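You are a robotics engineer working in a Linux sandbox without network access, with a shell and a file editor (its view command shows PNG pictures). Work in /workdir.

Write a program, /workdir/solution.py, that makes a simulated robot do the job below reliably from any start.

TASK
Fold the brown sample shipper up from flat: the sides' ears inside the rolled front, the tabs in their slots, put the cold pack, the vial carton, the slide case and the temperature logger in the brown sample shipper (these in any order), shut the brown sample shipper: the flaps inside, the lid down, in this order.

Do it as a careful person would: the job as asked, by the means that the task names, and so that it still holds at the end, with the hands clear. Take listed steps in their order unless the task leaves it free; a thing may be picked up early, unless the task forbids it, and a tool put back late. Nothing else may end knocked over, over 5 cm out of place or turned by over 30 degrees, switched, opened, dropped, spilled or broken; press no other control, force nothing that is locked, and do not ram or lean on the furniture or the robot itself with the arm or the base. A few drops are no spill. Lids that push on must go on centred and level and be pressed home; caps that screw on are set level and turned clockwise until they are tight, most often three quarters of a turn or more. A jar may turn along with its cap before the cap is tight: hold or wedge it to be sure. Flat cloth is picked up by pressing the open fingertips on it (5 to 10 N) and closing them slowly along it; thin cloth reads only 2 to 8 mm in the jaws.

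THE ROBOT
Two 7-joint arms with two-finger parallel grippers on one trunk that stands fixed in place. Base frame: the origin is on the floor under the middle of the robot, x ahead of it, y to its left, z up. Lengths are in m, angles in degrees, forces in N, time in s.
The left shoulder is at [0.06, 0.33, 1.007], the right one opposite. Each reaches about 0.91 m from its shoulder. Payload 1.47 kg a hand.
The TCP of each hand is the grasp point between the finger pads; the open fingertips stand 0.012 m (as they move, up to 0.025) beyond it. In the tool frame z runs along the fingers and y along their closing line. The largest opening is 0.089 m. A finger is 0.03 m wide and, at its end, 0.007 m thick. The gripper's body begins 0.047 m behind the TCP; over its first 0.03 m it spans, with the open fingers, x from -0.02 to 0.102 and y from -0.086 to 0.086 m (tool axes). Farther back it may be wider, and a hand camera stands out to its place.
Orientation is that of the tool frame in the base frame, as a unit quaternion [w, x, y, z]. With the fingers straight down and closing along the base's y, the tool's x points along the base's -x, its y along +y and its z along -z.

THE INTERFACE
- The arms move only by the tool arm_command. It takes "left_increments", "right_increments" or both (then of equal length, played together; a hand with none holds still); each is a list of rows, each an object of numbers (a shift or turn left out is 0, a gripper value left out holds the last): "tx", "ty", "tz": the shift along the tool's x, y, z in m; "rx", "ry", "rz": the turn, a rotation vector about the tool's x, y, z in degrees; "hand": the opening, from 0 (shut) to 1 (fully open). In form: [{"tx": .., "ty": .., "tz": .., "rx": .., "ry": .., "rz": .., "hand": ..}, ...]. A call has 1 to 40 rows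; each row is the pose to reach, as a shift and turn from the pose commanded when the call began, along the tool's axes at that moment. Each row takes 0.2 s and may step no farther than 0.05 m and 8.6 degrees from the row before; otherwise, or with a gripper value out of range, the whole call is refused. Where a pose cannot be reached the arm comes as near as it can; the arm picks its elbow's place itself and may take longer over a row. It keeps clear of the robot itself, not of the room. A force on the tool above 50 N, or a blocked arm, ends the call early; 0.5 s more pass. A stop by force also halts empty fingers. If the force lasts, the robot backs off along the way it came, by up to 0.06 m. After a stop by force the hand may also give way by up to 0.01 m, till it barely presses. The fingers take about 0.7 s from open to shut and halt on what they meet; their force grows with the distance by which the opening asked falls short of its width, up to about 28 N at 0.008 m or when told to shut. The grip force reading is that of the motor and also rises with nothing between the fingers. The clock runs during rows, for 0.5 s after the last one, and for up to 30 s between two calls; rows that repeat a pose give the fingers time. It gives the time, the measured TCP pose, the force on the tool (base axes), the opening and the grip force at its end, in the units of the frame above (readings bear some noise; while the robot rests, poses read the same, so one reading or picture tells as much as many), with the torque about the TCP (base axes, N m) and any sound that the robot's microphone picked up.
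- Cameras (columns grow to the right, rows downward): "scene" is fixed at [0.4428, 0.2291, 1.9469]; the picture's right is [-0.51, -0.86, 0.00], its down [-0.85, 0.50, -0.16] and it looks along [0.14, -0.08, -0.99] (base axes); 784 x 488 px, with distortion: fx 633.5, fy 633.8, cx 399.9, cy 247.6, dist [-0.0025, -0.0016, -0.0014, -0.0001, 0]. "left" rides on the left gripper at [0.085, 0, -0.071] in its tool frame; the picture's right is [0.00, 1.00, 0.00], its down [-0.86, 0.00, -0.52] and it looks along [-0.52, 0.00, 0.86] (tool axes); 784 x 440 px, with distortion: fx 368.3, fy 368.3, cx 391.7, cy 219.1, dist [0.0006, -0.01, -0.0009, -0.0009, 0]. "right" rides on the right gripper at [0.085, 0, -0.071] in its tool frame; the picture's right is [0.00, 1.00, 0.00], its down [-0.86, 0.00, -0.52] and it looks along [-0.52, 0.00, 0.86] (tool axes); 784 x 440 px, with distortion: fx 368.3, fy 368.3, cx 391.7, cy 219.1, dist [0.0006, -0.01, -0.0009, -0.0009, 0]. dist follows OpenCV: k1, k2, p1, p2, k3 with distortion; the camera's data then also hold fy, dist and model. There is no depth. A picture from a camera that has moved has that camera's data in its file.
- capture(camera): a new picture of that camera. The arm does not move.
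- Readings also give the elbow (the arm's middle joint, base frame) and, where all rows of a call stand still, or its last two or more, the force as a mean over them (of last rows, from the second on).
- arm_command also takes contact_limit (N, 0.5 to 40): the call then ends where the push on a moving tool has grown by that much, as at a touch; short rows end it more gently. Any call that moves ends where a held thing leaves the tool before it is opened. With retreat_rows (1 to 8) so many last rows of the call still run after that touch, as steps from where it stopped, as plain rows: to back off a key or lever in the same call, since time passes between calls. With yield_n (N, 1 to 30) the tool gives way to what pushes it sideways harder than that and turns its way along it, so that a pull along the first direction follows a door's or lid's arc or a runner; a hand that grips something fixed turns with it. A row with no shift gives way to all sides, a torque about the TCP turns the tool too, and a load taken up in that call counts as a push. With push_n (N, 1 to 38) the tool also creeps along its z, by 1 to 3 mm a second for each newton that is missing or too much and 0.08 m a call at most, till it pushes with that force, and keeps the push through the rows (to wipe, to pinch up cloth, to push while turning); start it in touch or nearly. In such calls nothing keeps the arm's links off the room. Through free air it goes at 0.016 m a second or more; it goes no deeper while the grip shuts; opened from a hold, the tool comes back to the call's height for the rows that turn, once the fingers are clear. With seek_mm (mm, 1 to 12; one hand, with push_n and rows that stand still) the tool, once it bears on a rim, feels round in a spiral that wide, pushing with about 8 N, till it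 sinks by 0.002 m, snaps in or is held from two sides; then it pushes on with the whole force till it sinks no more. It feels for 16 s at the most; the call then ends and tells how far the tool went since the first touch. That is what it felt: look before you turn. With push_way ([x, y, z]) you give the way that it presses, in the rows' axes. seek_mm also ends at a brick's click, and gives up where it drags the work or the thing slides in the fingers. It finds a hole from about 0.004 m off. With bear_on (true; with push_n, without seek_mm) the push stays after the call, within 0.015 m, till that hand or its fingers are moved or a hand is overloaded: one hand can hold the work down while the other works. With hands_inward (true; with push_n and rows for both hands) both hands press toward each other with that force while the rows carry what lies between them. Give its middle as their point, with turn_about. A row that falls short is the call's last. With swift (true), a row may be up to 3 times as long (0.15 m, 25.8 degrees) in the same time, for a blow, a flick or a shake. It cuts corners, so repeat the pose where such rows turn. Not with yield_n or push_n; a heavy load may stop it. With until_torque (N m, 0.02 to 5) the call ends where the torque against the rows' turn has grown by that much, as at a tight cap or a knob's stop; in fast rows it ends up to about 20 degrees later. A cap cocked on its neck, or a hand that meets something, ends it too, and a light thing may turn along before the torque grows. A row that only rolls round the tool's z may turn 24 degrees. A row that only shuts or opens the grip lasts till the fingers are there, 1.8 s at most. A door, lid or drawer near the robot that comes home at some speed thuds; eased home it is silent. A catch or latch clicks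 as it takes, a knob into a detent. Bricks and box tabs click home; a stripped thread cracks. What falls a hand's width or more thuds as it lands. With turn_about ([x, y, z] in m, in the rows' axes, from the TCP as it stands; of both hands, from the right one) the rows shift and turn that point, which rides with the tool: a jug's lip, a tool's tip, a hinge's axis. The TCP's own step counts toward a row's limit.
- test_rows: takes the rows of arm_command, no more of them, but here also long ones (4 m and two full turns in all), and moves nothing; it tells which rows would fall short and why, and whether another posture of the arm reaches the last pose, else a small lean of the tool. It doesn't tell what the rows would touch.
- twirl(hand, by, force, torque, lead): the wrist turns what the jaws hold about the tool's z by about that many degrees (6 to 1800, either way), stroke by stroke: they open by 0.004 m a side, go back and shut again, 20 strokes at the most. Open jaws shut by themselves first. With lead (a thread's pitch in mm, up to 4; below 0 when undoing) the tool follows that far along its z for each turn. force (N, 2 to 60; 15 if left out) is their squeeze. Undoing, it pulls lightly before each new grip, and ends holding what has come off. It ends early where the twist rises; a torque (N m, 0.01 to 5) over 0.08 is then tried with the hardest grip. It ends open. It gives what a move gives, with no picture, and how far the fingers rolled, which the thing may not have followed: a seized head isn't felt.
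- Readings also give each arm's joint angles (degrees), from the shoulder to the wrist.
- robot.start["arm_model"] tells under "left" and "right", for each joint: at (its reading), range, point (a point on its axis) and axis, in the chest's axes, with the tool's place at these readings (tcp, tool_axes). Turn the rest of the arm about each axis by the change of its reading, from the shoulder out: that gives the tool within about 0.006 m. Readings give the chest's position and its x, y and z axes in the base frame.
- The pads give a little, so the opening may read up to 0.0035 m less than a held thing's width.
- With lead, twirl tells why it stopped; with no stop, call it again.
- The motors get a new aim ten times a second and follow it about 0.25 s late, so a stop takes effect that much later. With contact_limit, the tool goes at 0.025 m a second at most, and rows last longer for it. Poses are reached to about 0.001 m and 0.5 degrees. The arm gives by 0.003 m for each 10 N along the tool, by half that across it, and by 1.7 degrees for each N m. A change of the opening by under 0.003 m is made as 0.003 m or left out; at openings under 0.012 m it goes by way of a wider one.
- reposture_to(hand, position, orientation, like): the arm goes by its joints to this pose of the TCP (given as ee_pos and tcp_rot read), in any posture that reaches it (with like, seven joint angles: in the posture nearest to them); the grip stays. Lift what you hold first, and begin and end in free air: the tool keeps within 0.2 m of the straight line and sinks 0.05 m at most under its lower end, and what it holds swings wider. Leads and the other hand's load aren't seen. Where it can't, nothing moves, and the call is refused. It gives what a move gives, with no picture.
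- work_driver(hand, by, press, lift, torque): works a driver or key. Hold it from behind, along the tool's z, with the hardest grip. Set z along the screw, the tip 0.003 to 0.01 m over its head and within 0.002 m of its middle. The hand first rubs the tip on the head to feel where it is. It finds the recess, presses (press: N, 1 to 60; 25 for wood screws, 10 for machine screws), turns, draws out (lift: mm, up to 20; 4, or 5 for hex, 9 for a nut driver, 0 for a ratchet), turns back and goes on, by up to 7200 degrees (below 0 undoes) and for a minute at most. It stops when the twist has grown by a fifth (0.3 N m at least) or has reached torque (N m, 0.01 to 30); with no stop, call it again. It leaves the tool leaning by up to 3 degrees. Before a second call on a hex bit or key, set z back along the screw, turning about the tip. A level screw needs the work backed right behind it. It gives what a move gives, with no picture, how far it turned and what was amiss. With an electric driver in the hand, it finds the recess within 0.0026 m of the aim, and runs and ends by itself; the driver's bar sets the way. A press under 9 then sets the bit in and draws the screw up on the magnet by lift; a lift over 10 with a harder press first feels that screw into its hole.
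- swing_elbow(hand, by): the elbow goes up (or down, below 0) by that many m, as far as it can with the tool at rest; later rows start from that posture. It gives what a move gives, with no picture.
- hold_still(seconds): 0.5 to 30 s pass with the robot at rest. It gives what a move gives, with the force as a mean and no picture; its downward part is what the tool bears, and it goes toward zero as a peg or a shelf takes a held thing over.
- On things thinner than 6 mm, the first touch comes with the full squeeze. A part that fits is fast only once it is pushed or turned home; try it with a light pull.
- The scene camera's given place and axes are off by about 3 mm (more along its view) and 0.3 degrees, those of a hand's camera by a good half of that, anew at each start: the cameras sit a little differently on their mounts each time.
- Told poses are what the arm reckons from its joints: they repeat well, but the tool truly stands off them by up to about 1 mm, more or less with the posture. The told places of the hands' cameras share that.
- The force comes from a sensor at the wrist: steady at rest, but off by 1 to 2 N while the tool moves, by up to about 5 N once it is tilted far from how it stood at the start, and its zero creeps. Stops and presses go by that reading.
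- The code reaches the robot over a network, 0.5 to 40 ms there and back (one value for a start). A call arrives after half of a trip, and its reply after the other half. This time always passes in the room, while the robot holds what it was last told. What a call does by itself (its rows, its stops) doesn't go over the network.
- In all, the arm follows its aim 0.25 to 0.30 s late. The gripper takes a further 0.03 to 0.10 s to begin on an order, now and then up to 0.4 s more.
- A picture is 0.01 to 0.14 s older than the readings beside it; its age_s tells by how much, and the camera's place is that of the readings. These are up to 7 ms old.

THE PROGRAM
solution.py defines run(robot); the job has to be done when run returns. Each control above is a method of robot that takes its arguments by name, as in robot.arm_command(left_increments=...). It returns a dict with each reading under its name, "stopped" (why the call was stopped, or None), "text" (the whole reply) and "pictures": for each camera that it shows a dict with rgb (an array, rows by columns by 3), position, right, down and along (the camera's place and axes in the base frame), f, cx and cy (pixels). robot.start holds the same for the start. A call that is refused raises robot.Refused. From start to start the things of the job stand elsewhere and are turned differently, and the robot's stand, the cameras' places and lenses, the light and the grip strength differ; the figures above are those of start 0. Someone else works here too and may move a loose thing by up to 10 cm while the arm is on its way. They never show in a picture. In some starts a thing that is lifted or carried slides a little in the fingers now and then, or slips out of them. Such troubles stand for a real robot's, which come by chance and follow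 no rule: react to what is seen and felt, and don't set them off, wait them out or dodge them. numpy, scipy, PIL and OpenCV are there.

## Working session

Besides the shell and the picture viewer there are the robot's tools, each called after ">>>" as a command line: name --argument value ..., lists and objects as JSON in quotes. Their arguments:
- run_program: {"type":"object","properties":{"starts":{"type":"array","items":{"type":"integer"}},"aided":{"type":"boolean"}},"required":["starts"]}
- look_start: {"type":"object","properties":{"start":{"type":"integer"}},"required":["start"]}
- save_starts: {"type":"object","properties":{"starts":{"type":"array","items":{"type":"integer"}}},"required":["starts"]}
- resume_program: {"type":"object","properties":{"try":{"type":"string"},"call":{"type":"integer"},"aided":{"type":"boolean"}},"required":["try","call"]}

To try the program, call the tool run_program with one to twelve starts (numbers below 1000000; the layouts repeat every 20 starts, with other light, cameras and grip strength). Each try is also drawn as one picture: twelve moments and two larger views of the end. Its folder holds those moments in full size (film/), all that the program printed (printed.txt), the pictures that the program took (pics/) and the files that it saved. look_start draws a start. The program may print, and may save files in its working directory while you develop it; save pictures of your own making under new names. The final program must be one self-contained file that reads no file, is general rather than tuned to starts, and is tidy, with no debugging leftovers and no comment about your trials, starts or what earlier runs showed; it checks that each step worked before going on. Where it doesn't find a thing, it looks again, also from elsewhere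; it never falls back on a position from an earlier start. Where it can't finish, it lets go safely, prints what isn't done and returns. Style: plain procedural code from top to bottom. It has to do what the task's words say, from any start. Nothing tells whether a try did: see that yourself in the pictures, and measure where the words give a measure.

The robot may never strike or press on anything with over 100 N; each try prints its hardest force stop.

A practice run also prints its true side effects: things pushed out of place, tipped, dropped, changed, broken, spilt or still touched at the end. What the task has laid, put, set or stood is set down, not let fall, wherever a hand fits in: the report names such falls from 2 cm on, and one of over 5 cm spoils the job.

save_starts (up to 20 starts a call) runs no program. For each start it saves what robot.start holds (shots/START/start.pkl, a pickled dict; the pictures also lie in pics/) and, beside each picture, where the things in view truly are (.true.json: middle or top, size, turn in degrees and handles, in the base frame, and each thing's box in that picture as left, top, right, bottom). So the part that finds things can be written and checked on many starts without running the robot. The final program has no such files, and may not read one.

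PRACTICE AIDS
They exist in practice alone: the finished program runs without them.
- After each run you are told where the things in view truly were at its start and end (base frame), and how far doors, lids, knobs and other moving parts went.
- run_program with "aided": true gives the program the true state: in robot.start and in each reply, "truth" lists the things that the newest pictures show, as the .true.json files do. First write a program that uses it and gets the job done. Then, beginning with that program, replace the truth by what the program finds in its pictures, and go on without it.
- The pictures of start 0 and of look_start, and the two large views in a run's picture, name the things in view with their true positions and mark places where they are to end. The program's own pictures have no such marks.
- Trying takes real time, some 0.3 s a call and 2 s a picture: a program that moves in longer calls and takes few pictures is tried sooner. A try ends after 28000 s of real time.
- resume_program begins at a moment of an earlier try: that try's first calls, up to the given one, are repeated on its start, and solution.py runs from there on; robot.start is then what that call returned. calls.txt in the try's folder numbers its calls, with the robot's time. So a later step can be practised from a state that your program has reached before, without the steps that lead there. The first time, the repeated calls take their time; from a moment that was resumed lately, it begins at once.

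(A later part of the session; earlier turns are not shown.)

>>> run_program --starts '[100,101,103,104,105,113]' --aided true

```text
start 100: the program ran to its end; ended at 662 s after 404 calls; force stops 1, the hardest at 50 N; side effects: none; picture: runs/057_start100/film.png
truly, at the start (base frame, m): brown sample shipper middle [0.583, 0.273, 0.851], turned 0.0 degrees; cold pack middle [0.534, -0.124, 0.858], turned -85.0 degrees; brown sample shipper inside top [0.583, 0.274, 0.853], turned 0.0 degrees; vial carton middle [0.564, -0.013, 0.861], turned 33.0 degrees; slide case middle [0.628, -0.052, 0.858], turned -91.0 degrees; temperature logger middle [0.73, -0.019, 0.858], turned -74.0 degrees; brown sample shipper left front ear middle [0.483, 0.156, 0.851], turned to -0.0 degrees (shut 90.0, open 0.0); brown sample shipper left side middle [0.483, 0.273, 0.851], turned to 0.0 degrees (shut 90.0, open 0.0); brown sample shipper front wall middle [0.582, 0.158, 0.851], turned to -0.0 degrees (shut 90.0, open 0.0); brown sample shipper wall top middle [0.582, 0.132, 0.851], turned to 0.0 degrees (shut 90.0, open 0.0); brown sample shipper inner wall middle [0.581, 0.107, 0.851], turned to 0.0 degrees (shut 90.0, open 0.0); thumb nut middle [0.501, -0.403, 0.876], turned -90.0 degrees; brown sample shipper left back ear middle [0.484, 0.387, 0.851], turned to 0.0 degrees (shut 90.0, open 0.0); purple vial middle [0.501, -0.445, 0.876], turned -90.0 degrees; thumb nut middle [0.585, -0.403, 0.876], turned -90.0 degrees; brown sample shipper back wall middle [0.583, 0.387, 0.851], turned to -0.0 degrees (shut 90.0, open 0.0)
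truly, at the end (base frame, m): brown sample shipper middle [0.62, 0.29, 0.852], turned 16.0 degrees; cold pack middle [0.534, -0.124, 0.858], turned -85.0 degrees; brown sample shipper inside top [0.619, 0.292, 0.853], turned 16.0 degrees; vial carton middle [0.564, -0.013, 0.861], turned 33.0 degrees; slide case middle [0.628, -0.052, 0.858], turned -91.0 degrees; temperature logger middle [0.73, -0.019, 0.858], turned -74.0 degrees; thumb nut middle [0.501, -0.403, 0.876], turned -90.0 degrees; purple vial middle [0.501, -0.445, 0.876], turned -90.0 degrees; brown sample shipper left back ear middle [0.542, 0.358, 0.879], turned to 93.0 degrees (shut 90.0, open 0.0); brown sample shipper left side middle [0.543, 0.267, 0.874], turned to 79.7 degrees (shut 90.0, open 0.0); brown sample shipper left lid wing middle [0.47, 0.482, 0.852], turned to 1.4 degrees (shut 90.0, open 0.0); red vial middle [0.543, -0.445, 0.876], turned -90.0 degrees; thumb nut middle [0.585, -0.403, 0.876], turned -90.0 degrees; blue vial middle [0.543, -0.487, 0.876], turned -90.0 degrees; yellow vial middle [0.585, -0.445, 0.876], turned -90.0 degrees; brown sample shipper back wall middle [0.587, 0.4, 0.852], turned to -0.7 degrees (shut 90.0, open 0.0)
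truly, parts that move: brown sample shipper left front ear turns from 90 (shut) to 0 (open) degrees: -0 at the start, -8.7 to 162.6 on the way, 86.6 at the end; brown sample shipper left side turns from 90 (shut) to 0 (open) degrees: 0 at the start, 0 to 138.6 on the way, 79.7 at the end; brown sample shipper front wall turns from 90 (shut) to 0 (open) degrees: -0 at the start, -0.1 to 90.7 on the way, 52.4 at the end; brown sample shipper wall top turns from 90 (shut) to 0 (open) degrees: 0 at the start, -0.1 to 60.2 on the way, 31.5 at the end; brown sample shipper inner wall turns from 90 (shut) to 0 (open) degrees: 0 at the start, 0 to 137.2 on the way, 78.2 at the end; brown sample shipper left back ear turns from 90 (shut) to 0 (open) degrees: 0 at the start, -8.6 to 162.3 on the way, 93 at the end; brown sample shipper back wall turns from 90 (shut) to 0 (open) degrees: -0 at the start, -0.7 to 6.3 on the way, -0.7 at the end; brown sample shipper left lid wing turns from 90 (shut) to 0 (open) degrees: 0 at the start, 0 to 1.4 on the way, 1.4 at the end
Trouble: the right hand cannot reach.
Trouble: the tabs did not click home.
Trouble: the tabs did not click home.
Trouble: stopped in row 2 (left hand): the force on the tool passed its limit at 50 N (the readings are from after the stop); the commanded pose is now the measured one.
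Not done: roll the front and seat its tabs; put the items in; make room for the lid; crease the near wing; crease the far wing; crease the flap; make room for the hands; tuck the flaps in and shut the lid.

start 101: the program ran to its end; ended at 988 s after 657 calls; force stops 0; side effects: none; picture: runs/057_start101/film.png
truly, at the start (base frame, m): brown sample shipper middle [0.572, 0.222, 0.851], turned -2.0 degrees; cold pack middle [0.451, -0.02, 0.858], turned -87.0 degrees; brown sample shipper inside top [0.573, 0.223, 0.853], turned -2.0 degrees; vial carton middle [0.519, -0.029, 0.861], turned -106.0 degrees; slide case middle [0.637, -0.062, 0.858], turned -91.0 degrees; temperature logger middle [0.708, -0.047, 0.858], turned -100.0 degrees; purple vial middle [0.501, -0.445, 0.876], turned -90.0 degrees; blue vial middle [0.543, -0.487, 0.876], turned -90.0 degrees; thumb nut middle [0.501, -0.403, 0.876], turned -90.0 degrees; red vial middle [0.543, -0.445, 0.876], turned -90.0 degrees; yellow vial middle [0.585, -0.445, 0.876], turned -90.0 degrees; vial holder middle [0.585, -0.445, 0.888], turned -90.0 degrees; thumb nut middle [0.585, -0.403, 0.876], turned -90.0 degrees; brown sample shipper left side middle [0.473, 0.224, 0.851], turned to 0.0 degrees (shut 90.0, open 0.0); green vial middle [0.627, -0.445, 0.876], turned -90.0 degrees; brown sample shipper left front ear middle [0.47, 0.108, 0.851], turned to -0.0 degrees (shut 90.0, open 0.0)
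truly, at the end (base frame, m): brown sample shipper middle [0.537, -0.167, 0.851], turned -2.0 degrees; brown sample shipper inside top [0.537, -0.166, 0.853], turned -2.0 degrees; brown sample shipper left front ear middle [0.485, -0.254, 0.874], turned to 89.6 degrees (shut 90.0, open 0.0); thumb nut middle [0.501, -0.403, 0.876], turned -90.0 degrees; brown sample shipper wall top middle [0.534, -0.256, 0.896], turned to 91.3 degrees (shut 90.0, open 0.0); purple vial middle [0.501, -0.445, 0.876], turned -90.0 degrees; brown sample shipper left side middle [0.46, -0.165, 0.874], turned to 89.4 degrees (shut 90.0, open 0.0); brown sample shipper left lid wing middle [0.464, -0.163, 0.876], turned to 87.5 degrees (shut 90.0, open 0.0); brown sample shipper front wall middle [0.533, -0.259, 0.874], turned to 89.4 degrees (shut 90.0, open 0.0); brown sample shipper inner wall middle [0.534, -0.252, 0.874], turned to 87.8 degrees (shut 90.0, open 0.0); brown sample shipper lid flap middle [0.534, -0.245, 0.874], turned to 100.3 degrees (shut 90.0, open 0.0); red vial middle [0.543, -0.445, 0.876], turned -90.0 degrees; brown sample shipper lid middle [0.537, -0.163, 0.894], turned to 91.2 degrees (shut 90.0, open 0.0); thumb nut middle [0.585, -0.403, 0.876], turned -90.0 degrees; blue vial middle [0.543, -0.487, 0.876], turned -90.0 degrees; yellow vial middle [0.585, -0.445, 0.876], turned -90.0 degrees
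truly, parts that move: brown sample shipper left side turns from 90 (shut) to 0 (open) degrees: 0 at the start, 0 to 139.2 on the way, 89.4 at the end; brown sample shipper left front ear turns from 90 (shut) to 0 (open) degrees: -0 at the start, -10 to 162 on the way, 89.6 at the end; brown sample shipper left back ear turns from 90 (shut) to 0 (open) degrees: 0 at the start, -10 to 163.9 on the way, 93 at the end; brown sample shipper left lid wing turns from 90 (shut) to 0 (open) degrees: 0 at the start, 0 to 102.5 on the way, 87.5 at the end; brown sample shipper back wall turns from 90 (shut) to 0 (open) degrees: -0 at the start, -1.9 to 6 on the way, 6 at the end; brown sample shipper right back ear turns from 90 (shut) to 0 (open) degrees: 0 at the start, -5.4 to 157.4 on the way, 90 at the end; brown sample shipper right side turns from 90 (shut) to 0 (open) degrees: 0 at the start, 0 to 137 on the way, 89.3 at the end; brown sample shipper inner wall turns from 90 (shut) to 0 (open) degrees: 0 at the start, 0 to 140.6 on the way, 87.8 at the end
Trouble: emulated.
Trouble: emulated.
The shipper is folded, loaded and shut.

start 103: the program ran to its end; ended at 728 s after 518 calls; force stops 0; side effects: temperature logger was let fall 3 cm into its place; picture: runs/057_start103/film.png
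truly, at the start (base frame, m): brown sample shipper middle [0.475, 0.199, 0.851], turned -21.0 degrees; cold pack middle [0.376, -0.071, 0.858], turned -126.0 degrees; brown sample shipper inside top [0.475, 0.201, 0.853], turned -21.0 degrees; vial carton middle [0.477, -0.073, 0.861], turned -93.0 degrees; slide case middle [0.534, -0.072, 0.858], turned -81.0 degrees; temperature logger middle [0.602, -0.024, 0.858], turned -96.0 degrees; brown sample shipper left front ear middle [0.34, 0.126, 0.851], turned to -0.0 degrees (shut 90.0, open 0.0); brown sample shipper left side middle [0.382, 0.235, 0.851], turned to 0.0 degrees (shut 90.0, open 0.0); brown sample shipper front wall middle [0.434, 0.093, 0.851], turned to -0.0 degrees (shut 90.0, open 0.0); brown sample shipper wall top middle [0.424, 0.069, 0.851], turned to 0.0 degrees (shut 90.0, open 0.0); brown sample shipper inner wall middle [0.415, 0.045, 0.851], turned to 0.0 degrees (shut 90.0, open 0.0); brown sample shipper left back ear middle [0.424, 0.341, 0.851], turned to 0.0 degrees (shut 90.0, open 0.0); brown sample shipper back wall middle [0.516, 0.306, 0.851], turned to -0.0 degrees (shut 90.0, open 0.0); brown sample shipper right front ear middle [0.525, 0.055, 0.851], turned to -0.0 degrees (shut 90.0, open 0.0); brown sample shipper right side middle [0.567, 0.164, 0.851], turned to 0.0 degrees (shut 90.0, open 0.0); brown sample shipper right back ear middle [0.608, 0.27, 0.851], turned to 0.0 degrees (shut 90.0, open 0.0)
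truly, at the end (base frame, m): brown sample shipper middle [0.474, 0.201, 0.851], turned -23.0 degrees; cold pack middle [0.463, 0.247, 0.861], turned -112.0 degrees; brown sample shipper inside top [0.475, 0.203, 0.853], turned -23.0 degrees; vial carton middle [0.477, -0.073, 0.861], turned -93.0 degrees; slide case middle [0.534, -0.072, 0.858], turned -81.0 degrees; temperature logger middle [0.424, 0.153, 0.882], turned -113.0 degrees; brown sample shipper left side middle [0.403, 0.231, 0.874], turned to 89.6 degrees (shut 90.0, open 0.0); thumb nut middle [0.401, -0.453, 0.876], turned -90.0 degrees; brown sample shipper left back ear middle [0.46, 0.301, 0.874], turned to 93.2 degrees (shut 90.0, open 0.0); purple vial middle [0.401, -0.495, 0.876], turned -90.0 degrees; thumb nut middle [0.485, -0.453, 0.876], turned -90.0 degrees; red vial middle [0.443, -0.495, 0.876], turned -90.0 degrees; brown sample shipper wall top middle [0.44, 0.12, 0.896], turned to 91.9 degrees (shut 90.0, open 0.0); thermometer middle [0.569, -0.453, 0.904], turned -90.0 degrees; brown sample shipper left lid wing middle [0.478, 0.445, 0.852], turned to 0.1 degrees (shut 90.0, open 0.0); brown sample shipper back wall middle [0.518, 0.307, 0.852], turned to 0.0 degrees (shut 90.0, open 0.0)
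truly, parts that move: brown sample shipper left front ear turns from 90 (shut) to 0 (open) degrees: -0 at the start, -13.8 to 162.9 on the way, 89.6 at the end; brown sample shipper left side turns from 90 (shut) to 0 (open) degrees: 0 at the start, 0 to 141 on the way, 89.6 at the end; brown sample shipper front wall turns from 90 (shut) to 0 (open) degrees: -0 at the start, -0.2 to 90.7 on the way, 89.4 at the end; brown sample shipper wall top turns from 90 (shut) to 0 (open) degrees: 0 at the start, 0 to 93.2 on the way, 91.9 at the end; brown sample shipper inner wall turns from 90 (shut) to 0 (open) degrees: 0 at the start, 0 to 137.2 on the way, 87.2 at the end; brown sample shipper left back ear turns from 90 (shut) to 0 (open) degrees: 0 at the start, -13.8 to 163.5 on the way, 93.2 at the end; brown sample shipper back wall turns from 90 (shut) to 0 (open) degrees: -0 at the start, -0.7 to 0.3 on the way, 0 at the end; brown sample shipper right front ear turns from 90 (shut) to 0 (open) degrees: -0 at the start, -4.5 to 161.8 on the way, 89.6 at the end
Trouble: emulated.
Trouble: what lies under the hand is not the temperature logger.
Trouble: what lies under the hand is not the temperature logger.
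Trouble: what lies under the hand is not the temperature logger.
Trouble: what lies under the hand is not the temperature logger.
Trouble: what lies under the hand is not the temperature logger.
Trouble: what lies under the hand is not the temperature logger.
Trouble: what lies under the hand is not the temperature logger.
Trouble: what lies under the hand is not the temperature logger.
Trouble: what lies under the hand is not the temperature logger.
Trouble: what lies under the hand is not the temperature logger.
Trouble: what lies under the hand is not the temperature logger.
Not done: put the items in; make room for the lid; crease the near wing; crease the far wing; crease the flap; make room for the hands; tuck the flaps in and shut the lid.

start 104: the program ran to its end; ended at 1004 s after 675 calls; force stops 1, the hardest at 52 N; side effects: none; picture: runs/057_start104/film.png
truly, at the start (base frame, m): brown sample shipper middle [0.608, 0.073, 0.851], turned 18.0 degrees; cold pack middle [0.524, -0.224, 0.858], turned 112.0 degrees; brown sample shipper inside top [0.608, 0.075, 0.853], turned 18.0 degrees; vial carton middle [0.6, -0.172, 0.861], turned -99.0 degrees; slide case middle [0.67, -0.244, 0.858], turned -84.0 degrees; temperature logger middle [0.742, -0.19, 0.858], turned -78.0 degrees; brown sample shipper left back ear middle [0.479, 0.15, 0.851], turned to 0.0 degrees (shut 90.0, open 0.0); brown sample shipper left side middle [0.514, 0.042, 0.851], turned to 0.0 degrees (shut 90.0, open 0.0); brown sample shipper left lid wing middle [0.453, 0.26, 0.851], turned to 0.0 degrees (shut 90.0, open 0.0); brown sample shipper back wall middle [0.573, 0.182, 0.851], turned to -0.0 degrees (shut 90.0, open 0.0); brown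 sample shipper left front ear middle [0.55, -0.069, 0.851], turned to -0.0 degrees (shut 90.0, open 0.0); brown sample shipper lid middle [0.539, 0.285, 0.851], turned to 0.0 degrees (shut 90.0, open 0.0); brown sample shipper front wall middle [0.644, -0.036, 0.851], turned to -0.0 degrees (shut 90.0, open 0.0); brown sample shipper right back ear middle [0.667, 0.212, 0.851], turned to 0.0 degrees (shut 90.0, open 0.0); brown sample shipper lid flap middle [0.507, 0.384, 0.851], turned to 0.0 degrees (shut 90.0, open 0.0); brown sample shipper wall top middle [0.652, -0.06, 0.851], turned to 0.0 degrees (shut 90.0, open 0.0)
truly, at the end (base frame, m): brown sample shipper middle [0.576, -0.164, 0.851], turned 0.0 degrees; brown sample shipper inside top [0.576, -0.163, 0.853], turned 0.0 degrees; brown sample shipper left front ear middle [0.528, -0.253, 0.874], turned to 89.6 degrees (shut 90.0, open 0.0); brown sample shipper wall top middle [0.576, -0.253, 0.896], turned to 91.7 degrees (shut 90.0, open 0.0); brown sample shipper left side middle [0.5, -0.164, 0.874], turned to 89.3 degrees (shut 90.0, open 0.0); brown sample shipper left lid wing middle [0.504, -0.162, 0.877], turned to 87.5 degrees (shut 90.0, open 0.0); brown sample shipper front wall middle [0.576, -0.256, 0.874], turned to 89.4 degrees (shut 90.0, open 0.0); brown sample shipper inner wall middle [0.576, -0.249, 0.874], turned to 87.4 degrees (shut 90.0, open 0.0); brown sample shipper lid flap middle [0.576, -0.243, 0.874], turned to 100.2 degrees (shut 90.0, open 0.0); brown sample shipper lid middle [0.576, -0.16, 0.894], turned to 90.8 degrees (shut 90.0, open 0.0); thumb nut middle [0.551, -0.553, 0.876], turned -90.0 degrees; purple vial middle [0.551, -0.595, 0.876], turned -90.0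 degrees; brown sample shipper back wall middle [0.577, -0.073, 0.874], turned to 90.6 degrees (shut 90.0, open 0.0); brown sample shipper right side middle [0.653, -0.164, 0.874], turned to 89.3 degrees (shut 90.0, open 0.0)
truly, parts that move: brown sample shipper left back ear turns from 90 (shut) to 0 (open) degrees: 0 at the start, -0.8 to 161 on the way, 90.9 at the end; brown sample shipper left side turns from 90 (shut) to 0 (open) degrees: 0 at the start, 0 to 134.6 on the way, 89.3 at the end; brown sample shipper left lid wing turns from 90 (shut) to 0 (open) degrees: 0 at the start, 0 to 103.3 on the way, 87.5 at the end; brown sample shipper back wall turns from 90 (shut) to 0 (open) degrees: -0 at the start, -1.9 to 90.6 on the way, 90.6 at the end; brown sample shipper left front ear turns from 90 (shut) to 0 (open) degrees: -0 at the start, -0.8 to 160.4 on the way, 89.6 at the end; brown sample shipper lid turns from 90 (shut) to 0 (open) degrees: 0 at the start, -0.9 to 90.8 on the way, 90.8 at the end; brown sample shipper front wall turns from 90 (shut) to 0 (open) degrees: -0 at the start, -0.2 to 90.8 on the way, 89.4 at the end; brown sample shipper right back ear turns from 90 (shut) to 0 (open) degrees: 0 at the start, -0.6 to 161.7 on the way, 91.8 at the end
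Trouble: emulated.
Trouble: the slide case is not in the fingers.
Trouble: emulated.
Trouble: stopped in row 14 (left hand): the force on the tool passed its limit at 52 N (the readings are from after the stop) (hand on the other arm); the commanded pose is now the measured one.
The shipper is folded, loaded and shut.

start 105: the program ran to its end; ended at 774 s after 531 calls; force stops 0; side effects: temperature logger was let fall 3 cm into its place; picture: runs/057_start105/film.png
truly, at the start (base frame, m): brown sample shipper middle [0.552, 0.096, 0.851], turned -19.0 degrees; cold pack middle [0.476, -0.185, 0.858], turned -97.0 degrees; brown sample shipper inside top [0.553, 0.097, 0.853], turned -19.0 degrees; vial carton middle [0.631, -0.115, 0.861], turned -78.0 degrees; slide case middle [0.609, -0.21, 0.858], turned -90.0 degrees; temperature logger middle [0.715, -0.231, 0.858], turned -121.0 degrees; brown sample shipper left side middle [0.458, 0.128, 0.851], turned to 0.0 degrees (shut 90.0, open 0.0); brown sample shipper left front ear middle [0.421, 0.017, 0.851], turned to -0.0 degrees (shut 90.0, open 0.0); brown sample shipper front wall middle [0.515, -0.012, 0.851], turned to -0.0 degrees (shut 90.0, open 0.0); brown sample shipper inner wall middle [0.498, -0.061, 0.851], turned to 0.0 degrees (shut 90.0, open 0.0); brown sample shipper left back ear middle [0.495, 0.235, 0.851], turned to 0.0 degrees (shut 90.0, open 0.0); brown sample shipper wall top middle [0.507, -0.037, 0.851], turned to 0.0 degrees (shut 90.0, open 0.0); brown sample shipper back wall middle [0.589, 0.204, 0.851], turned to -0.0 degrees (shut 90.0, open 0.0); brown sample shipper right side middle [0.646, 0.064, 0.851], turned to 0.0 degrees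 (shut 90.0, open 0.0); brown sample shipper right front ear middle [0.608, -0.047, 0.851], turned to -0.0 degrees (shut 90.0, open 0.0); brown sample shipper left lid wing middle [0.54, 0.339, 0.851], turned to 0.0 degrees (shut 90.0, open 0.0)
truly, at the end (base frame, m): brown sample shipper middle [0.551, 0.099, 0.851], turned -20.0 degrees; cold pack middle [0.538, 0.146, 0.861], turned -109.0 degrees; brown sample shipper inside top [0.551, 0.101, 0.853], turned -20.0 degrees; vial carton middle [0.631, -0.115, 0.861], turned -78.0 degrees; slide case middle [0.609, -0.21, 0.858], turned -90.0 degrees; temperature logger middle [0.503, 0.056, 0.88], turned -109.0 degrees; brown sample shipper left lid wing middle [0.542, 0.343, 0.852], turned to 0.0 degrees (shut 90.0, open 0.0); brown sample shipper left back ear middle [0.531, 0.198, 0.874], turned to 93.2 degrees (shut 90.0, open 0.0); brown sample shipper left side middle [0.478, 0.125, 0.874], turned to 89.3 degrees (shut 90.0, open 0.0); thumb nut middle [0.501, -0.553, 0.876], turned -90.0 degrees; brown sample shipper back wall middle [0.589, 0.207, 0.852], turned to 0.0 degrees (shut 90.0, open 0.0); brown sample shipper lid middle [0.625, 0.31, 0.852], turned to -0.0 degrees (shut 90.0, open 0.0); thumb nut middle [0.585, -0.553, 0.876], turned -90.0 degrees; brown sample shipper right back ear middle [0.629, 0.166, 0.874], turned to 89.2 degrees (shut 90.0, open 0.0); brown sample shipper wall top middle [0.521, 0.016, 0.897], turned to 89.6 degrees (shut 90.0, open 0.0); brown sample shipper lid flap middle [0.661, 0.408, 0.852], turned to 0.0 degrees (shut 90.0, open 0.0)
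truly, parts that move: brown sample shipper left side turns from 90 (shut) to 0 (open) degrees: 0 at the start, 0 to 138.9 on the way, 89.3 at the end; brown sample shipper left front ear turns from 90 (shut) to 0 (open) degrees: -0 at the start, -9.2 to 161.8 on the way, 89.6 at the end; brown sample shipper front wall turns from 90 (shut) to 0 (open) degrees: -0 at the start, -0.2 to 90.8 on the way, 89.3 at the end; brown sample shipper inner wall turns from 90 (shut) to 0 (open) degrees: 0 at the start, 0 to 140 on the way, 89.4 at the end; brown sample shipper left back ear turns from 90 (shut) to 0 (open) degrees: 0 at the start, -9.2 to 163.9 on the way, 93.2 at the end; brown sample shipper wall top turns from 90 (shut) to 0 (open) degrees: 0 at the start, 0 to 91.2 on the way, 89.6 at the end; brown sample shipper back wall turns from 90 (shut) to 0 (open) degrees: -0 at the start, -0.7 to 0.3 on the way, 0 at the end; brown sample shipper right side turns from 90 (shut) to 0 (open) degrees: 0 at the start, 0 to 133.5 on the way, 89.3 at the end
Trouble: emulated.
Trouble: emulated.
Trouble: what lies under the hand is not the temperature logger.
Trouble: what lies under the hand is not the temperature logger.
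Trouble: what lies under the hand is not the temperature logger.
Trouble: what lies under the hand is not the temperature logger.
Trouble: what lies under the hand is not the temperature logger.
Trouble: what lies under the hand is not the temperature logger.
Trouble: what lies under the hand is not the temperature logger.
Trouble: what lies under the hand is not the temperature logger.
Trouble: what lies under the hand is not the temperature logger.
Trouble: what lies under the hand is not the temperature logger.
Not done: put the items in; make room for the lid; crease the near wing; crease the far wing; crease the flap; make room for the hands; tuck the flaps in and shut the lid.

start 113: the program ran to its end; ended at 787 s after 522 calls; force stops 0; side effects: none; picture: runs/057_start113/film.png
truly, at the start (base frame, m): brown sample shipper middle [0.384, 0.195, 0.851], turned -15.0 degrees; cold pack middle [0.33, -0.074, 0.858], turned -94.0 degrees; brown sample shipper inside top [0.385, 0.197, 0.853], turned -15.0 degrees; vial carton middle [0.413, -0.09, 0.861], turned 83.0 degrees; slide case middle [0.478, -0.104, 0.858], turned -74.0 degrees; temperature logger middle [0.54, -0.138, 0.858], turned -92.0 degrees; brown sample shipper front wall middle [0.354, 0.085, 0.851], turned to -0.0 degrees (shut 90.0, open 0.0); brown sample shipper wall top middle [0.347, 0.06, 0.851], turned to 0.0 degrees (shut 90.0, open 0.0); brown sample shipper left side middle [0.288, 0.222, 0.851], turned to 0.0 degrees (shut 90.0, open 0.0); brown sample shipper left front ear middle [0.258, 0.109, 0.851], turned to -0.0 degrees (shut 90.0, open 0.0); brown sample shipper inner wall middle [0.34, 0.036, 0.851], turned to 0.0 degrees (shut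 90.0, open 0.0); brown sample shipper right side middle [0.48, 0.169, 0.851], turned to 0.0 degrees (shut 90.0, open 0.0); brown sample shipper right front ear middle [0.449, 0.057, 0.851], turned to -0.0 degrees (shut 90.0, open 0.0); brown sample shipper back wall middle [0.414, 0.306, 0.851], turned to -0.0 degrees (shut 90.0, open 0.0); brown sample shipper left back ear middle [0.319, 0.331, 0.851], turned to 0.0 degrees (shut 90.0, open 0.0); brown sample shipper right back ear middle [0.51, 0.279, 0.851], turned to 0.0 degrees (shut 90.0, open 0.0)
truly, at the end (base frame, m): brown sample shipper middle [0.377, -0.108, 0.851], turned -1.0 degrees; brown sample shipper inside top [0.377, -0.107, 0.853], turned -1.0 degrees; brown sample shipper wall top middle [0.375, -0.197, 0.896], turned to 91.5 degrees (shut 90.0, open 0.0); thumb nut middle [0.351, -0.453, 0.876], turned -90.0 degrees; brown sample shipper left front ear middle [0.326, -0.196, 0.874], turned to 89.6 degrees (shut 90.0, open 0.0); brown sample shipper front wall middle [0.374, -0.2, 0.874], turned to 89.4 degrees (shut 90.0, open 0.0); brown sample shipper inner wall middle [0.375, -0.193, 0.874], turned to 87.6 degrees (shut 90.0, open 0.0); brown sample shipper lid flap middle [0.375, -0.186, 0.873], turned to 100.8 degrees (shut 90.0, open 0.0); thumb nut middle [0.435, -0.453, 0.876], turned -90.0 degrees; thermometer middle [0.519, -0.453, 0.904], turned -90.0 degrees; purple vial middle [0.351, -0.495, 0.876], turned -90.0 degrees; red vial middle [0.393, -0.495, 0.876], turned -90.0 degrees; yellow vial middle [0.435, -0.495, 0.876], turned -90.0 degrees; hand pipette middle [0.64, -0.35, 0.985], turned -90.0 degrees; brown sample shipper lid middle [0.377, -0.104, 0.893], turned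 to 91.5 degrees (shut 90.0, open 0.0); vial holder middle [0.435, -0.495, 0.888], turned -90.0 degrees
truly, parts that move: brown sample shipper front wall turns from 90 (shut) to 0 (open) degrees: -0 at the start, -0.1 to 90.8 on the way, 89.4 at the end; brown sample shipper wall top turns from 90 (shut) to 0 (open) degrees: 0 at the start, -0.2 to 93.8 on the way, 91.5 at the end; brown sample shipper left side turns from 90 (shut) to 0 (open) degrees: 0 at the start, -0.1 to 140.6 on the way, 89.4 at the end; brown sample shipper left front ear turns from 90 (shut) to 0 (open) degrees: -0 at the start, -12.8 to 162.3 on the way, 89.6 at the end; brown sample shipper inner wall turns from 90 (shut) to 0 (open) degrees: 0 at the start, 0 to 140.6 on the way, 87.6 at the end; brown sample shipper right side turns from 90 (shut) to 0 (open) degrees: 0 at the start, 0 to 135.5 on the way, 89.4 at the end; brown sample shipper right front ear turns from 90 (shut) to 0 (open) degrees: -0 at the start, -2.2 to 160.4 on the way, 89.6 at the end; brown sample shipper back wall turns from 90 (shut) to 0 (open) degrees: -0 at the start, -1.9 to 90.6 on the way, 90.6 at the end
The shipper is folded, loaded and shut.
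```

```bash
cd /workdir && cat fold.py
```

```text
# The way of the rolled front: the angles of its three creases, the finger's place on the inner wall, and its lean.
ROLL = (
    (35, 6, 70, 10, 30), (50, 6, 72, 10, 30), (65, 8, 74, 11, 30), (78, 10, 76, 13, 30), (88, 12, 78, 18, 30),
    (90, 15, 80, 31, 28), (90, 30, 82, 32, 22), (90, 42, 86, 32, 16), (90, 52, 92, 33, 8), (90, 60, 98, 37, 0),
)


def press(hand, newtons, zero):
    """Bears down until the tool feels that much from below, and gives way to what it feels from the side."""
    down = -W + 0.25 * toward_shoulder(hand, where(hand, TIP))
    for _ in range(7):
        felt = force(hand) - zero
        if felt[2] > newtons - 1.5:
            return
        move({hand: shifted(hand, down * min(0.5 * (newtons - felt[2]) + 0.5, 8) + np.clip(felt * (0.3, 0.3, 0), -3, 3))}, step=4)


def hold(hand, u, v, away, lean, newtons):
    """Presses the shipper on the table with the shut fingertips, the hand leaning along away."""
    R = axes(-W * cosd(lean) - away * sind(lean), -away)
    move({hand: [in_reach(hand, pose((u, v, 130), R, NOSE, 0)), pose((u, v, 10), R, NOSE)]})
    zero = force(hand)
    if not move({hand: pose((u, v, -7), R, NOSE)}, contact_limit=3):
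        raise Trouble('the holding hand met nothing')
    press(hand, newtons, zero)
    st('hold')  #DBG
    look()
    if np.linalg.norm(where(hand, NOSE) - (u, v, 3)) > 12:
        raise Trouble('the shipper is not where the hand came down')


def let_go(hand, up):
    p, R = measured(hand)
    move({hand: (p + 3 * Z, R, None)}, step=8)
    move({hand: in_reach(hand, (p + up * Z, R, None))})


def edge_pose(panel, d, w):
    """The shut hand with its narrow face d out from a panel's crease and its tip w above the table."""
    return pose(panel['hinge'] + panel['out'] * d + W * w, panel['R'], panel['nose'], 0)


def edge_place(hand, panel):
    p = where(hand, panel['nose']) - panel['hinge']
    return p @ panel['out'], p[2]


def flat_panel(u, v, out, width, R=None, rise=None, gap=6):
    """A panel that lies flat, with the hand's orientation and the corner of the fingertips that meets its edge."""
    R = axes(-W, out) if R is None else R
    nose = TIP + vec(-15 * np.sign(R[:, 0] @ out), -5 * np.sign(np.round(R[2, 1], 2)), 0)
    return {'hinge': vec(u, v, 0), 'out': out, 'width': width, 'R': R, 'nose': nose, 'rise': rise or 0.42 * width, 'start': width + gap}


def land(hand, panel):
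    """Sets the fingertips on the table beyond a panel's edge; gives the free force and the height asked for."""
    for _ in range(4):
        move({hand: [edge_pose(panel, panel['start'], 30), edge_pose(panel, panel['start'], 8)]})
        zero, w = force(hand), 4
        while w > -4 and force(hand)[2] - zero[2] < 2.5 and edge_place(hand, panel)[1] > -1.5:
            w -= 2
            move({hand: edge_pose(panel, panel['start'], w)}, step=3)
        floor = edge_place(hand, panel)[1]
        if floor < -1.5:
            w, floor = w - floor - 0.3, -0.3
            move({hand: edge_pose(panel, panel['start'], w)})
        if floor < 2:
            panel['floor'] = floor
            return zero, w
        st('landed high', floor)  #DBG
        move({hand: edge_pose(panel, panel['start'], 30)})
        along = np.cross(W, panel['out'])
        panel['hinge'] = panel['hinge'] - 18 * along * np.sign(along @ (panel['hinge'] - (0, 150, 0)) + 0.1)
    raise Trouble('something lies where the finger has to go')


def lift_edge(hand, panel, newtons=17):
    """Presses on a flat panel's edge and carries it up, so that the crease keeps a bend."""
    holder, out, width, start = OTHER[hand], panel['out'], panel['width'], panel['start']
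    outward = -out @ toward_shoulder(hand, panel['hinge'] + out * width)
    for attempt in range(3):
        zero, w = land(hand, panel)
        floor, d, push, braced, more = panel['floor'], width + 2, 0, 0, 4
        for _ in range(8):
            brace = max(0, min(12, 3 + 0.6 * push) - braced)
            d, w, braced = d - more, w - 0.4 * more * max(0, outward), braced + brace
            move({hand: edge_pose(panel, d, w), holder: shifted(holder, out * brace)}, step=2.5)
            felt, (edge, high) = force(hand) - zero, edge_place(hand, panel)
            push = felt @ out
            st('push', round(d, 1), round(w, 1), round(edge, 1), round(high, 1), round(floor, 1))  #DBG
            more = np.clip((newtons + 1 - push) * 0.5 + 0.1 * felt[2] * max(0, -outward), 0, 5)
            w += np.clip(floor - high + 0.4 * (felt[2] - 3), -2, 3)
            if (push > newtons - 2 and felt[2] < 5) or edge < width - 12:
                break
        met = push > newtons / 2
        for step in range(10 if met else 0):
            a = np.degrees(np.arcsin(max(0, high - floor) / width))
            ahead = a + (5 if step == 0 else 8)
            d -= width * (cosd(a) - cosd(ahead)) + np.clip((newtons - push) * 0.5, -1, 3)
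            w += width * (sind(ahead) - sind(a))
            move({hand: edge_pose(panel, d, w)}, step=4)
            push = (force(hand) - zero) @ out
            st('lift', round(edge_place(hand, panel)[1], 1))  #DBG
            if push < 3:
                break
            edge, high = edge_place(hand, panel)
            edge += width - np.sqrt(width ** 2 - (high - floor) ** 2)
            if high - floor > panel['rise']:
                wait(1.5)
                break
        if met:
            panel['hinge'] = panel['hinge'] + out * (edge - width)
        move({hand: edge_pose(panel, start + 3, 25 if met else 3), holder: shifted(holder, out * -0.6 * braced)})
        if push >= 3 or not met:
            return


def crease(hand, panel, angle, dwell, aside=0):
    """Raises a flat panel by its edge and folds it over by angle, while the other hand holds the card."""
    width, start = panel['width'], panel['start']

    def arc(a):
        s, c, push = sind(a), cosd(a), np.interp(a, [20, 60], [6, 3])
        if a <= 90:
            d, w = width * c + 1.5 * s - push, 1.5 + width * s - 1.5 * c - np.interp(a, [50, 85], [7, 10])
        else:
            d, w = (width - 9) * c + (1.5 - push) * s, 1.5 + (width - 9) * s - (1.5 - push) * c
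        return clear(d, w, np.interp(a, [45, 90], [0, 1]))

    def clear(d, w, part=1):
        p, R, gap = edge_pose(panel, d, w)
        return p + S['turn'] @ V * aside * part, R, gap

    move({hand: in_reach(hand, edge_pose(panel, start + 1, 70))})
    for attempt in range(3):
        lift_edge(hand, panel)
        move({hand: edge_pose(panel, start + 2, 7)})
        move({hand: edge_pose(panel, start + 2, max(panel['floor'], 0) + 1)}, step=3)
        st('free')  #DBG
        zero = force(hand)
        move({hand: arc(10)}, step=4)
        move({hand: [arc(a) for a in (18, 27, 36, 45)]})
        st('45', S['reading'][hand + '_elbow'])  #DBG
        borne = np.linalg.norm(force(hand) - zero)
        move({hand: [arc(a) for a in np.linspace(45, angle, 11)[1:]]})
        st('max', np.array(edge_place(hand, panel)))  #DBG
        borne = max(borne, np.linalg.norm(force(hand) - zero))
        if dwell:
            wait(dwell)
        back = start - width / 2 - 4
        move({hand: [arc(a) for a in (120, 95) if a < angle] + [clear(back, width + 2), in_reach(hand, clear(back, 95))]})
        st('rest')  #DBG
        if borne > 1.8:
            return
    raise Trouble('a panel does not come up')


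def bend_ear(hand, su, sv):
    """Swings an ear of a raised side in and far past its place, so that it rests square."""
    name = '%s %s ear' % ('near' if su < 0 else 'far', 'front' if sv < 0 else 'back')
    if bent(name):
        return
    up, inward, along = vec(su * sind(12), 0, cosd(12)), vec(-su * cosd(12), 0, sind(12)), sv * V
    root = vec(su * 76.5, sv * 88.3, 1.5) + 13 * up
    R = axes(-W, along)
    R = lean_for_reach(hand, [root + vec(su * u, sv * v, 30) for u, v in ((30, 35), (-30, 25), (-45, -15), (-20, -40))], R, toward_shoulder(hand, root)) @ R
    outline = np.array([(x, y * side, z) for x in (-15, 15) for side in (-1, 1) for y, z in ((5, 0), (12, -7), (13, -18))]) @ R.T

    def arc(a, r=33, high=0):
        normal = inward * cosd(a) - along * sind(a)
        return pose(root + r * (along * cosd(a) + inward * sind(a)) - normal * (1.5 + max(outline @ normal)) + W * (high + max(0, -5 - min(outline[:, 2]))), R, TIP, 0)

    S['folds'][name] = (0, 50, 105)
    move({hand: [in_reach(hand, arc(-20, 38, 80)), arc(-20, 38, 45), arc(-20, 38, 4)]})
    move({hand: [arc(a) for a in (0, 20, 40, 60, 80, 100, 115, 130, 145, 157, 168)]})
    st('ear')  #DBG
    wait(3)
    move({hand: [arc(140), arc(110), arc(75), arc(65, 38), arc(65, 38, 70)]})
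    st('ear rest')  #DBG
    S['folds'][name] = (80, 105)


def bent(name):
    return min(S['folds'].get(name, (0,))) > 0


def raise_panel(name, rests, *how):
    """Creases a panel that is still flat, and notes between which angles it then rests."""
    if not bent(name):
        S['folds'][name] = (0, rests[1] / 2, rests[1])
        crease(*how)
        S['folds'][name] = rests


def far_lifter(v):
    """The hand for a far panel's edge and the way it leans; the left elbow swings wide unless the shipper is turned to it."""
    within = stretch('right', *pose((135, v, 0), rot(U, 30) @ axes(-W, -U))[:2]) < REACH + 10
    return ('right', -1) if within and S['place'][2] < 3 else ('left', 1)


def raise_far_side():
    lifter, sv = far_lifter(42)
    hold(OTHER[lifter], -30, 20 if sv > 0 else 62, -sv * V, 40, 27)
    air(lifter, ((110, 42 + 160 * sv, 130), -U))
    raise_panel('far side', (62, 90), lifter, flat_panel(76.5, 42, U, 44.5, rot(U, -30 * sv) @ axes(-W, -U)), 142, 4, 25 * sv)
    air(lifter, ((110, 42 + 180 * sv, 130), -U))
    let_go(OTHER[lifter], 70)


def raise_near_side():
    hold('right', 25, -40, -V, 40, 27)
    air('left', ((-130, 200, 130), -U))
    raise_panel('near side', (62, 90), 'left', flat_panel(-76.5, -35, -U, 44.5), 142, 4, 30)
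    air('left', ((-100, 190, 130), -U), ((-100, 190, 130), V))
    look()
    bend_ear('left', -1, 1)
    bend_ear('left', 1, 1)
    air('left', ((0, 170, 170), V))
    let_go('right', 100)


def slant_for(point):
    """The least lean toward the robot, about the shipper's length, with which the right hand reaches a point."""
    return next((a for a in range(0, 30, 2) if stretch('right', *pose(point, rot(V, -a) @ axes(-W, U))[:2]) < FULL_REACH - 5), 30)


def free_spot(places):
    """Where along the inner wall's edge the items leave most room for the finger."""
    def room(u):
        return min(10, clearance(placed(grid((u - 13, u, u + 13), (-188, -200, -213, -226), 0), S['place']), places)) - 0.02 * abs(u)

    return max((0, -15, 15, -32, 32, -42, 42, -52, 52, -69, 69), key=room)


def curl_front():
    """Bends the front ears in, then creases the inner wall and the front wall so that both keep a bend."""
    u = free_spot(find_items())
    air('right', ((40, -200, 160), -V))
    hold('left', 0, 35, V, 30, 27)
    bend_ear('right', 1, -1)
    air('right', ((0, -170, 130), -V))
    bend_ear('right', -1, -1)
    R = rot(V, -slant_for((u, -100, 65))) @ axes(-W, -V)
    inner = flat_panel(u, -143.3, -V, 44.7 if 20 < abs(u) < 62 else 42.2, R, rise=29)
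    S['folds'] = {'roof': (0, 12), 'front': (0, 6)} | S['folds']
    raise_panel('inner', (50, 85), 'right', inner, 135, 1)
    raise_panel('front', (28, 62), 'right', flat_panel(u, inner['hinge'][1] + 51.8, -V, 53.3, R, rise=26, gap=30), 80, 3)
    let_go('left', 110)


def chain(a, b, c, s):
    """The point (v, w) on the inner wall's outside, s from its crease, at these angles of the front's creases."""
    v = -91.5 - 45 * cosd(a) - 6.8 * cosd(a + b) - s * cosd(a + b + c) - 1.5 * sind(a + b + c)
    w = 1.5 + 45 * sind(a) + 6.8 * sind(a + b) + s * sind(a + b + c) - 1.5 * cosd(a + b + c)
    return v, w


def square_sides():
    """Draws both sides upright with the left fingers on the back ears, and holds the shipper down by them."""
    R = axes(-W, V)

    def tips(w, gap):
        return pose((0, 87, w), R, (0, 0, tip_z(gap)), gap)

    move({'left': [tips(110, 89), tips(57, 89)]})
    zero = force('left')
    for w, gap in ((50, 89), (47, 82), (44, 75), (41, 69), (38, 63), (31, 66)):
        move({'left': tips(w, gap)})
        st('sq', w, opening('left'))  #DBG
    if force('left')[2] - zero[2] < 3:
        raise Trouble('the back ears are not under the fingers')


def roll_front(slant):
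    """Stands the front wall up, rolls the inner wall over the ears and pinches it against the front wall."""
    def finger(v, w, lean, gap):
        return pose((slant - 5, v, w), rot(U, lean) @ rot(V, -slant) @ axes(-W, U), (-15, -gap / 2, tip_z(gap)), gap)

    move({'right': [in_reach('right', finger(-160, 100, 30, 40)), finger(-148, 50, 30, 40)]})
    S['folds'] |= {'front': (28, 60, 92), 'roof': (0, 45, 90), 'inner': (50, 95, 140)}
    for a, b, c, s, lean in ROLL:
        v, w = chain(a, b, c, s)
        move({'right': finger(v, w, lean, (v + 93.5) / cosd(lean) if a == 90 else 39)}, step=6, turn=4)
        st('roll', a, b, c, opening('right'), S['reading']['right_gripper_force'])  #DBG
        if force('right')[2] > 18:
            raise Trouble('the inner wall jams')
    move({'right': finger(-72, 10, 0, 22)})
    move({'right': finger(-85, 10, 0, 0)})
    st('g', opening('right'), S['reading']['right_gripper_force'])  #DBG
    if opening('right') > 26:
        raise Trouble('the inner wall has not rolled over')


def seat_tabs(slant):
    """Presses on the rolled front with the left hand while the right one works the tabs into their slots."""
    let_go('left', 50)
    air('left', ((-30, 170, 130), V), ((-30, 170, 130), -U))
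    corner = TIP + vec(15, 0, 0)
    for back, aside in ((10, 0), (10, 8), (20, 8), (20, 16), (25, 24)):
        R = rot(U, -back) @ rot(V, -max(30, 28 + slant) - aside) @ axes(-W, -U)
        way = [pose(point, R, corner) for point in ((-75, 0, 120), (-68, -50, 68), (-64, -85.5, 57), (-64, -91, 35))]
        if can_reach('left', way):
            break
    log('lean', back, aside, slant)  #DBG
    move({'left': way[:-1]})
    zero, S['clicks'] = force('left'), 0
    for newtons in (24, 30, 34, 36):
        move({'right': shifted('right', (0, 0, 0), 10)})
        press('left', newtons, zero)
        st('pressed', where('left', corner))  #DBG
        move({'right': shifted('right', (0, 0, 0), 0)})
        st('shut', where('left', corner), opening('right'))  #DBG
        move({'right': shifted('right', (0, 0, 0), 12)})
        st('light', where('left', corner), opening('right'), S['clicks'])  #DBG
        if S['clicks'] >= 2:
            press('left', 38, zero)
            wait(3)
            st('home', where('left', corner))  #DBG
            break
    let_go('left', 15)
    move({'left': way[1::-1]})
    park('left')
    move({'right': shifted('right', (0, 0, 0), 36)})
    move({'right': shifted('right', (0, 20, 0), 80)})
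    let_go('right', 100)
    st('up')  #DBG
    if S['clicks'] < 2:
        raise Trouble('the tabs did not click home')


def lock_front():
    if len(S['folds']['front']) > 1:
        slant = next((a for a in range(0, 30, 2) if slant_for((a, -70, 60)) <= a), 30)
        square_sides()
        roll_front(slant)
        seat_tabs(slant)
        S['folds'] |= {name: (90,) for name in S['folds']}
```

```bash
cd /workdir && awk '/===== 4/,0' runs/057_start100/log.txt | grep -v '^search' | sed -e 's/  */ /g; s/\([0-9]\.[0-9]\)[0-9]\{5,\}/\1/g' | cut -c1-330 | head -48; echo; grep -B8 -A1 "TROUBLE stopped" runs/057_start104/log.txt | cut -c1-420
```

```text
===== 4 roll the front and seat its tabs 303.6 call 193
312.9 sq 50 89.2 L(1 -1 1) R(0 0 0) 
314.6 sq 47 82.1 L(-0 0 2) R(0 -0 0) LS=77 RS=76
316.2 sq 44 72.5 L(0 -0 3) R(0 -0 0) LS=83 RS=81
316.9 sq 41 67.6 L(-0 0 4) R(0 -0 0) LS=87 RS=84
318.3 sq 38 60.6 L(0 0 4) R(0 -0 0) LS=92 RS=88
319.6 sq 31 67.2 L(-0 0 6) R(0 -0 -0) RS=92
327.1 roll 35 6 70 39.6 0.0 L(0 -0 6) R(1 -1 1) 
328.3 roll 50 6 72 39.6 0.0 L(0 0 6) R(0 -1 1) FW=60
329.5 roll 65 8 74 39.6 0.0 L(0 -0 6) R(1 -0 1) FW=72
330.6 roll 78 10 76 39.6 0.1 L(0 0 6) R(1 -1 1) FW=85 IW=69
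331.8 roll 88 12 78 39.6 0.0 L(0 -0 6) R(1 -1 2) FW=90 WT=4 IW=79
333.1 roll 90 15 80 39.6 0.5 L(0 -0 6) R(1 -0 1) FW=88 IW=91
334.1 roll 90 30 82 37.3 0.1 L(0 -0 6) R(2 -1 2) FW=90 WT=6 IW=103
335.1 roll 90 42 86 32.9 0.9 L(0 -0 6) R(1 -1 2) WT=8 IW=118
336.8 roll 90 52 92 28.8 1.5 L(0 0 6) R(-0 -1 2) FW=88 IW=131
338.0 roll 90 60 98 22.3 5.2 L(1 0 6) R(-0 -1 7) FW=91 WT=11 IW=137
340.1 g 17.9 18.4 L(0 0 6) R(0 -0 8) LFe=91 WT=24
lean 10 0 24
360.1 pressed [-66.3 -92.3 45.5] L(-3 10 30) R(2 -1 -0) LS=90 RS=90 RFe=90 WT=55 IW=121 | (4 -4) 3.8 2
361.9 shut [-66.1 -92.7 45.3] 9.7 L(-3 10 29) R(2 -3 -0) WT=58 | (4 -5) 2.8 2
363.3 light [-66.5 -93.8 44.7] 14.0 0 L(-3 8 29) R(-1 -1 1) LS=88 RS=88 WT=55 IW=117 | (3 -5) 3.8 1
365.0 pressed [-66.3 -94.5 44.6] L(-4 11 37) R(-1 -3 1) IW=120 | (3 -5) 3.8 1
366.0 shut [-66. -94.7 44.5] 9.9 L(-3 11 37) R(-1 -4 0) WT=57 IW=122 | (4 -6) 3.8 1
 EXTRA 368.2 {'right hand out of reach, approached as far as the arm can': "row 1 (row 1: the arm can't take that pose from this posture; short by 0.0 m and 3.0 degrees)"}
TROUBLE the right hand cannot reach [('left_ee_pos', [0.5054, 0.1849, 0.9207]), ('left_joint angles', [-84.6, 54.8, 103.8, 154.3, -126.1, 52.4, -70.1]), ('right_ee_pos', [0.6095, 0.184, 0.8914]), ('right_joint angles', [58.0, 51.0, -18.9, 63.4, -2.5, 48.9, 46.7])]
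368.2 end L(-1 8 36) R(-1 0 2) LS=88 RS=88 LFe=90 RFe=90 LBe=93 RBe=90 FW=90 WT=56 IW=117 BW=0? LID=0? LW=0? RW=0? FL=0? | (4 -6) 3.8 2
 unwound left [40.2, -43.8, -22.9, 122.5, -15.8, 98.5, -144.2] None
 unwound right [40.0, -43.5, -22.6, 122.4, -15.8, 98.5, -144.3] None
 look [594.5 273.5 10.5] err [-0.5 1.5 0.5] n 85 [158, 176, 0] stray [0, 0, 0] call 240
397.0 sq 50 88.8 L(-0 -0 -0) R(0 -0 0) LS=80 RS=79 LFe=86 RFe=86? FW=52? WT=33? IW=78
398.5 sq 47 82.1 L(-0 -0 2) R(0 -0 0) 
399.5 sq 44 71.3 L(-1 -1 3) R(0 -0 -0) LS=87 RS=85
400.8 sq 41 68.3 L(-0 -0 4) R(0 -0 -0) LS=89 RS=87
402.1 sq 38 60.5 L(-0 -0 4) R(0 -0 0) LS=92 RS=90 LFe=89
403.4 sq 31 68.1 L(-0 -1 8) R(0 -0 0) RS=92
410.1 roll 35 6 70 40.5 0.0 L(0 -0 7) R(1 1 0) 
411.3 roll 50 6 72 40.5 0.1 L(0 -0 7) R(1 1 -0) 
412.5 roll 65 8 74 40.5 0.1 L(0 -1 7) R(1 0 0) 
414.4 roll 78 10 76 40.5 0.0 L(0 -0 7) R(1 1 -0) 
416.4 roll 88 12 78 40.7 1.2 L(0 -0 7) R(1 -1 0) FW=67
417.6 roll 90 15 80 40.7 1.0 L(0 -0 6) R(1 -2 0) FW=87
418.6 roll 90 30 82 38.4 0.7 L(0 -0 7) R(1 -2 1) 
419.5 roll 90 42 86 34.0 0.6 L(0 -0 7) R(1 -1 2) FW=89 WT=36 IW=86
421.2 roll 90 52 92 28.8 1.1 L(-0 0 6) R(1 -1 2) RBe=92 FW=84 WT=41 IW=100
422.4 roll 90 60 98 23.7 1.0 L(0 -0 6) R(1 1 1) LBe=95 FW=88 WT=43 IW=112
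424.5 g 9.2 21.2 L(0 -0 6) R(2 -3 0) FW=91 WT=56 IW=122
lean 10 8 26

945.0 squeeze 6.5 L(-6 3 -0) R(8 -2 -0) LW=101 | (-4 -5) -1.6 
945.8 lower 137 L(-5 3 0) R(7 -2 0) LID=45 LW=103 | (-4 -5) -1.6 
946.6 lower 140 L(-4 2 -0) R(5 -2 0) LID=48 | (-4 -5) -0.6 
947.6 lower 144 L(-4 3 -0) R(5 -2 0) LID=52 | (-4 -4) -0.6 
948.5 lower 148 L(-3 2 -0) R(5 -1 -0) LID=56 | (-5 -4) -0.6 
949.5 lower 153 L(-3 1 -1) R(5 -0 0) LID=62 | (-5 -3) -0.6 
951.0 off L(1 0 0) R(0 -0 -0) LW=87 RW=87 | (-4 -3) -1.6 
   STOP stopped in row 14 (left hand): the force on the tool passed its limit at 52 N (the reading
TROUBLE stopped in row 14 (left hand): the force on the tool passed its limit at 52 N (the readings are from after the stop) (hand on the other arm); the commanded pose is now the measured one [('left_ee_pos', [0.4989, -0.2218, 0.9662]), ('left_joint angles', [97.8, 36.7, -50.8, 100.8, 35.8, 16.8, -54.0]), ('right_ee_pos', [0.475, -0.2631, 1.0712]), ('right_joint angles', [15.5, -11.8, -5.7, 112.4, -1.0, 79.0, -85.9]
956.1 end L(5 2 -1) R(-3 -3 2) LS=89 RS=89? LFe=90 RFe=90? LBe=91 RBe=92? FW=89 WT=92 IW=87 BW=6? LID=63 LW=87 RW=87 FL=100 | (3 -3) -0.6 
```

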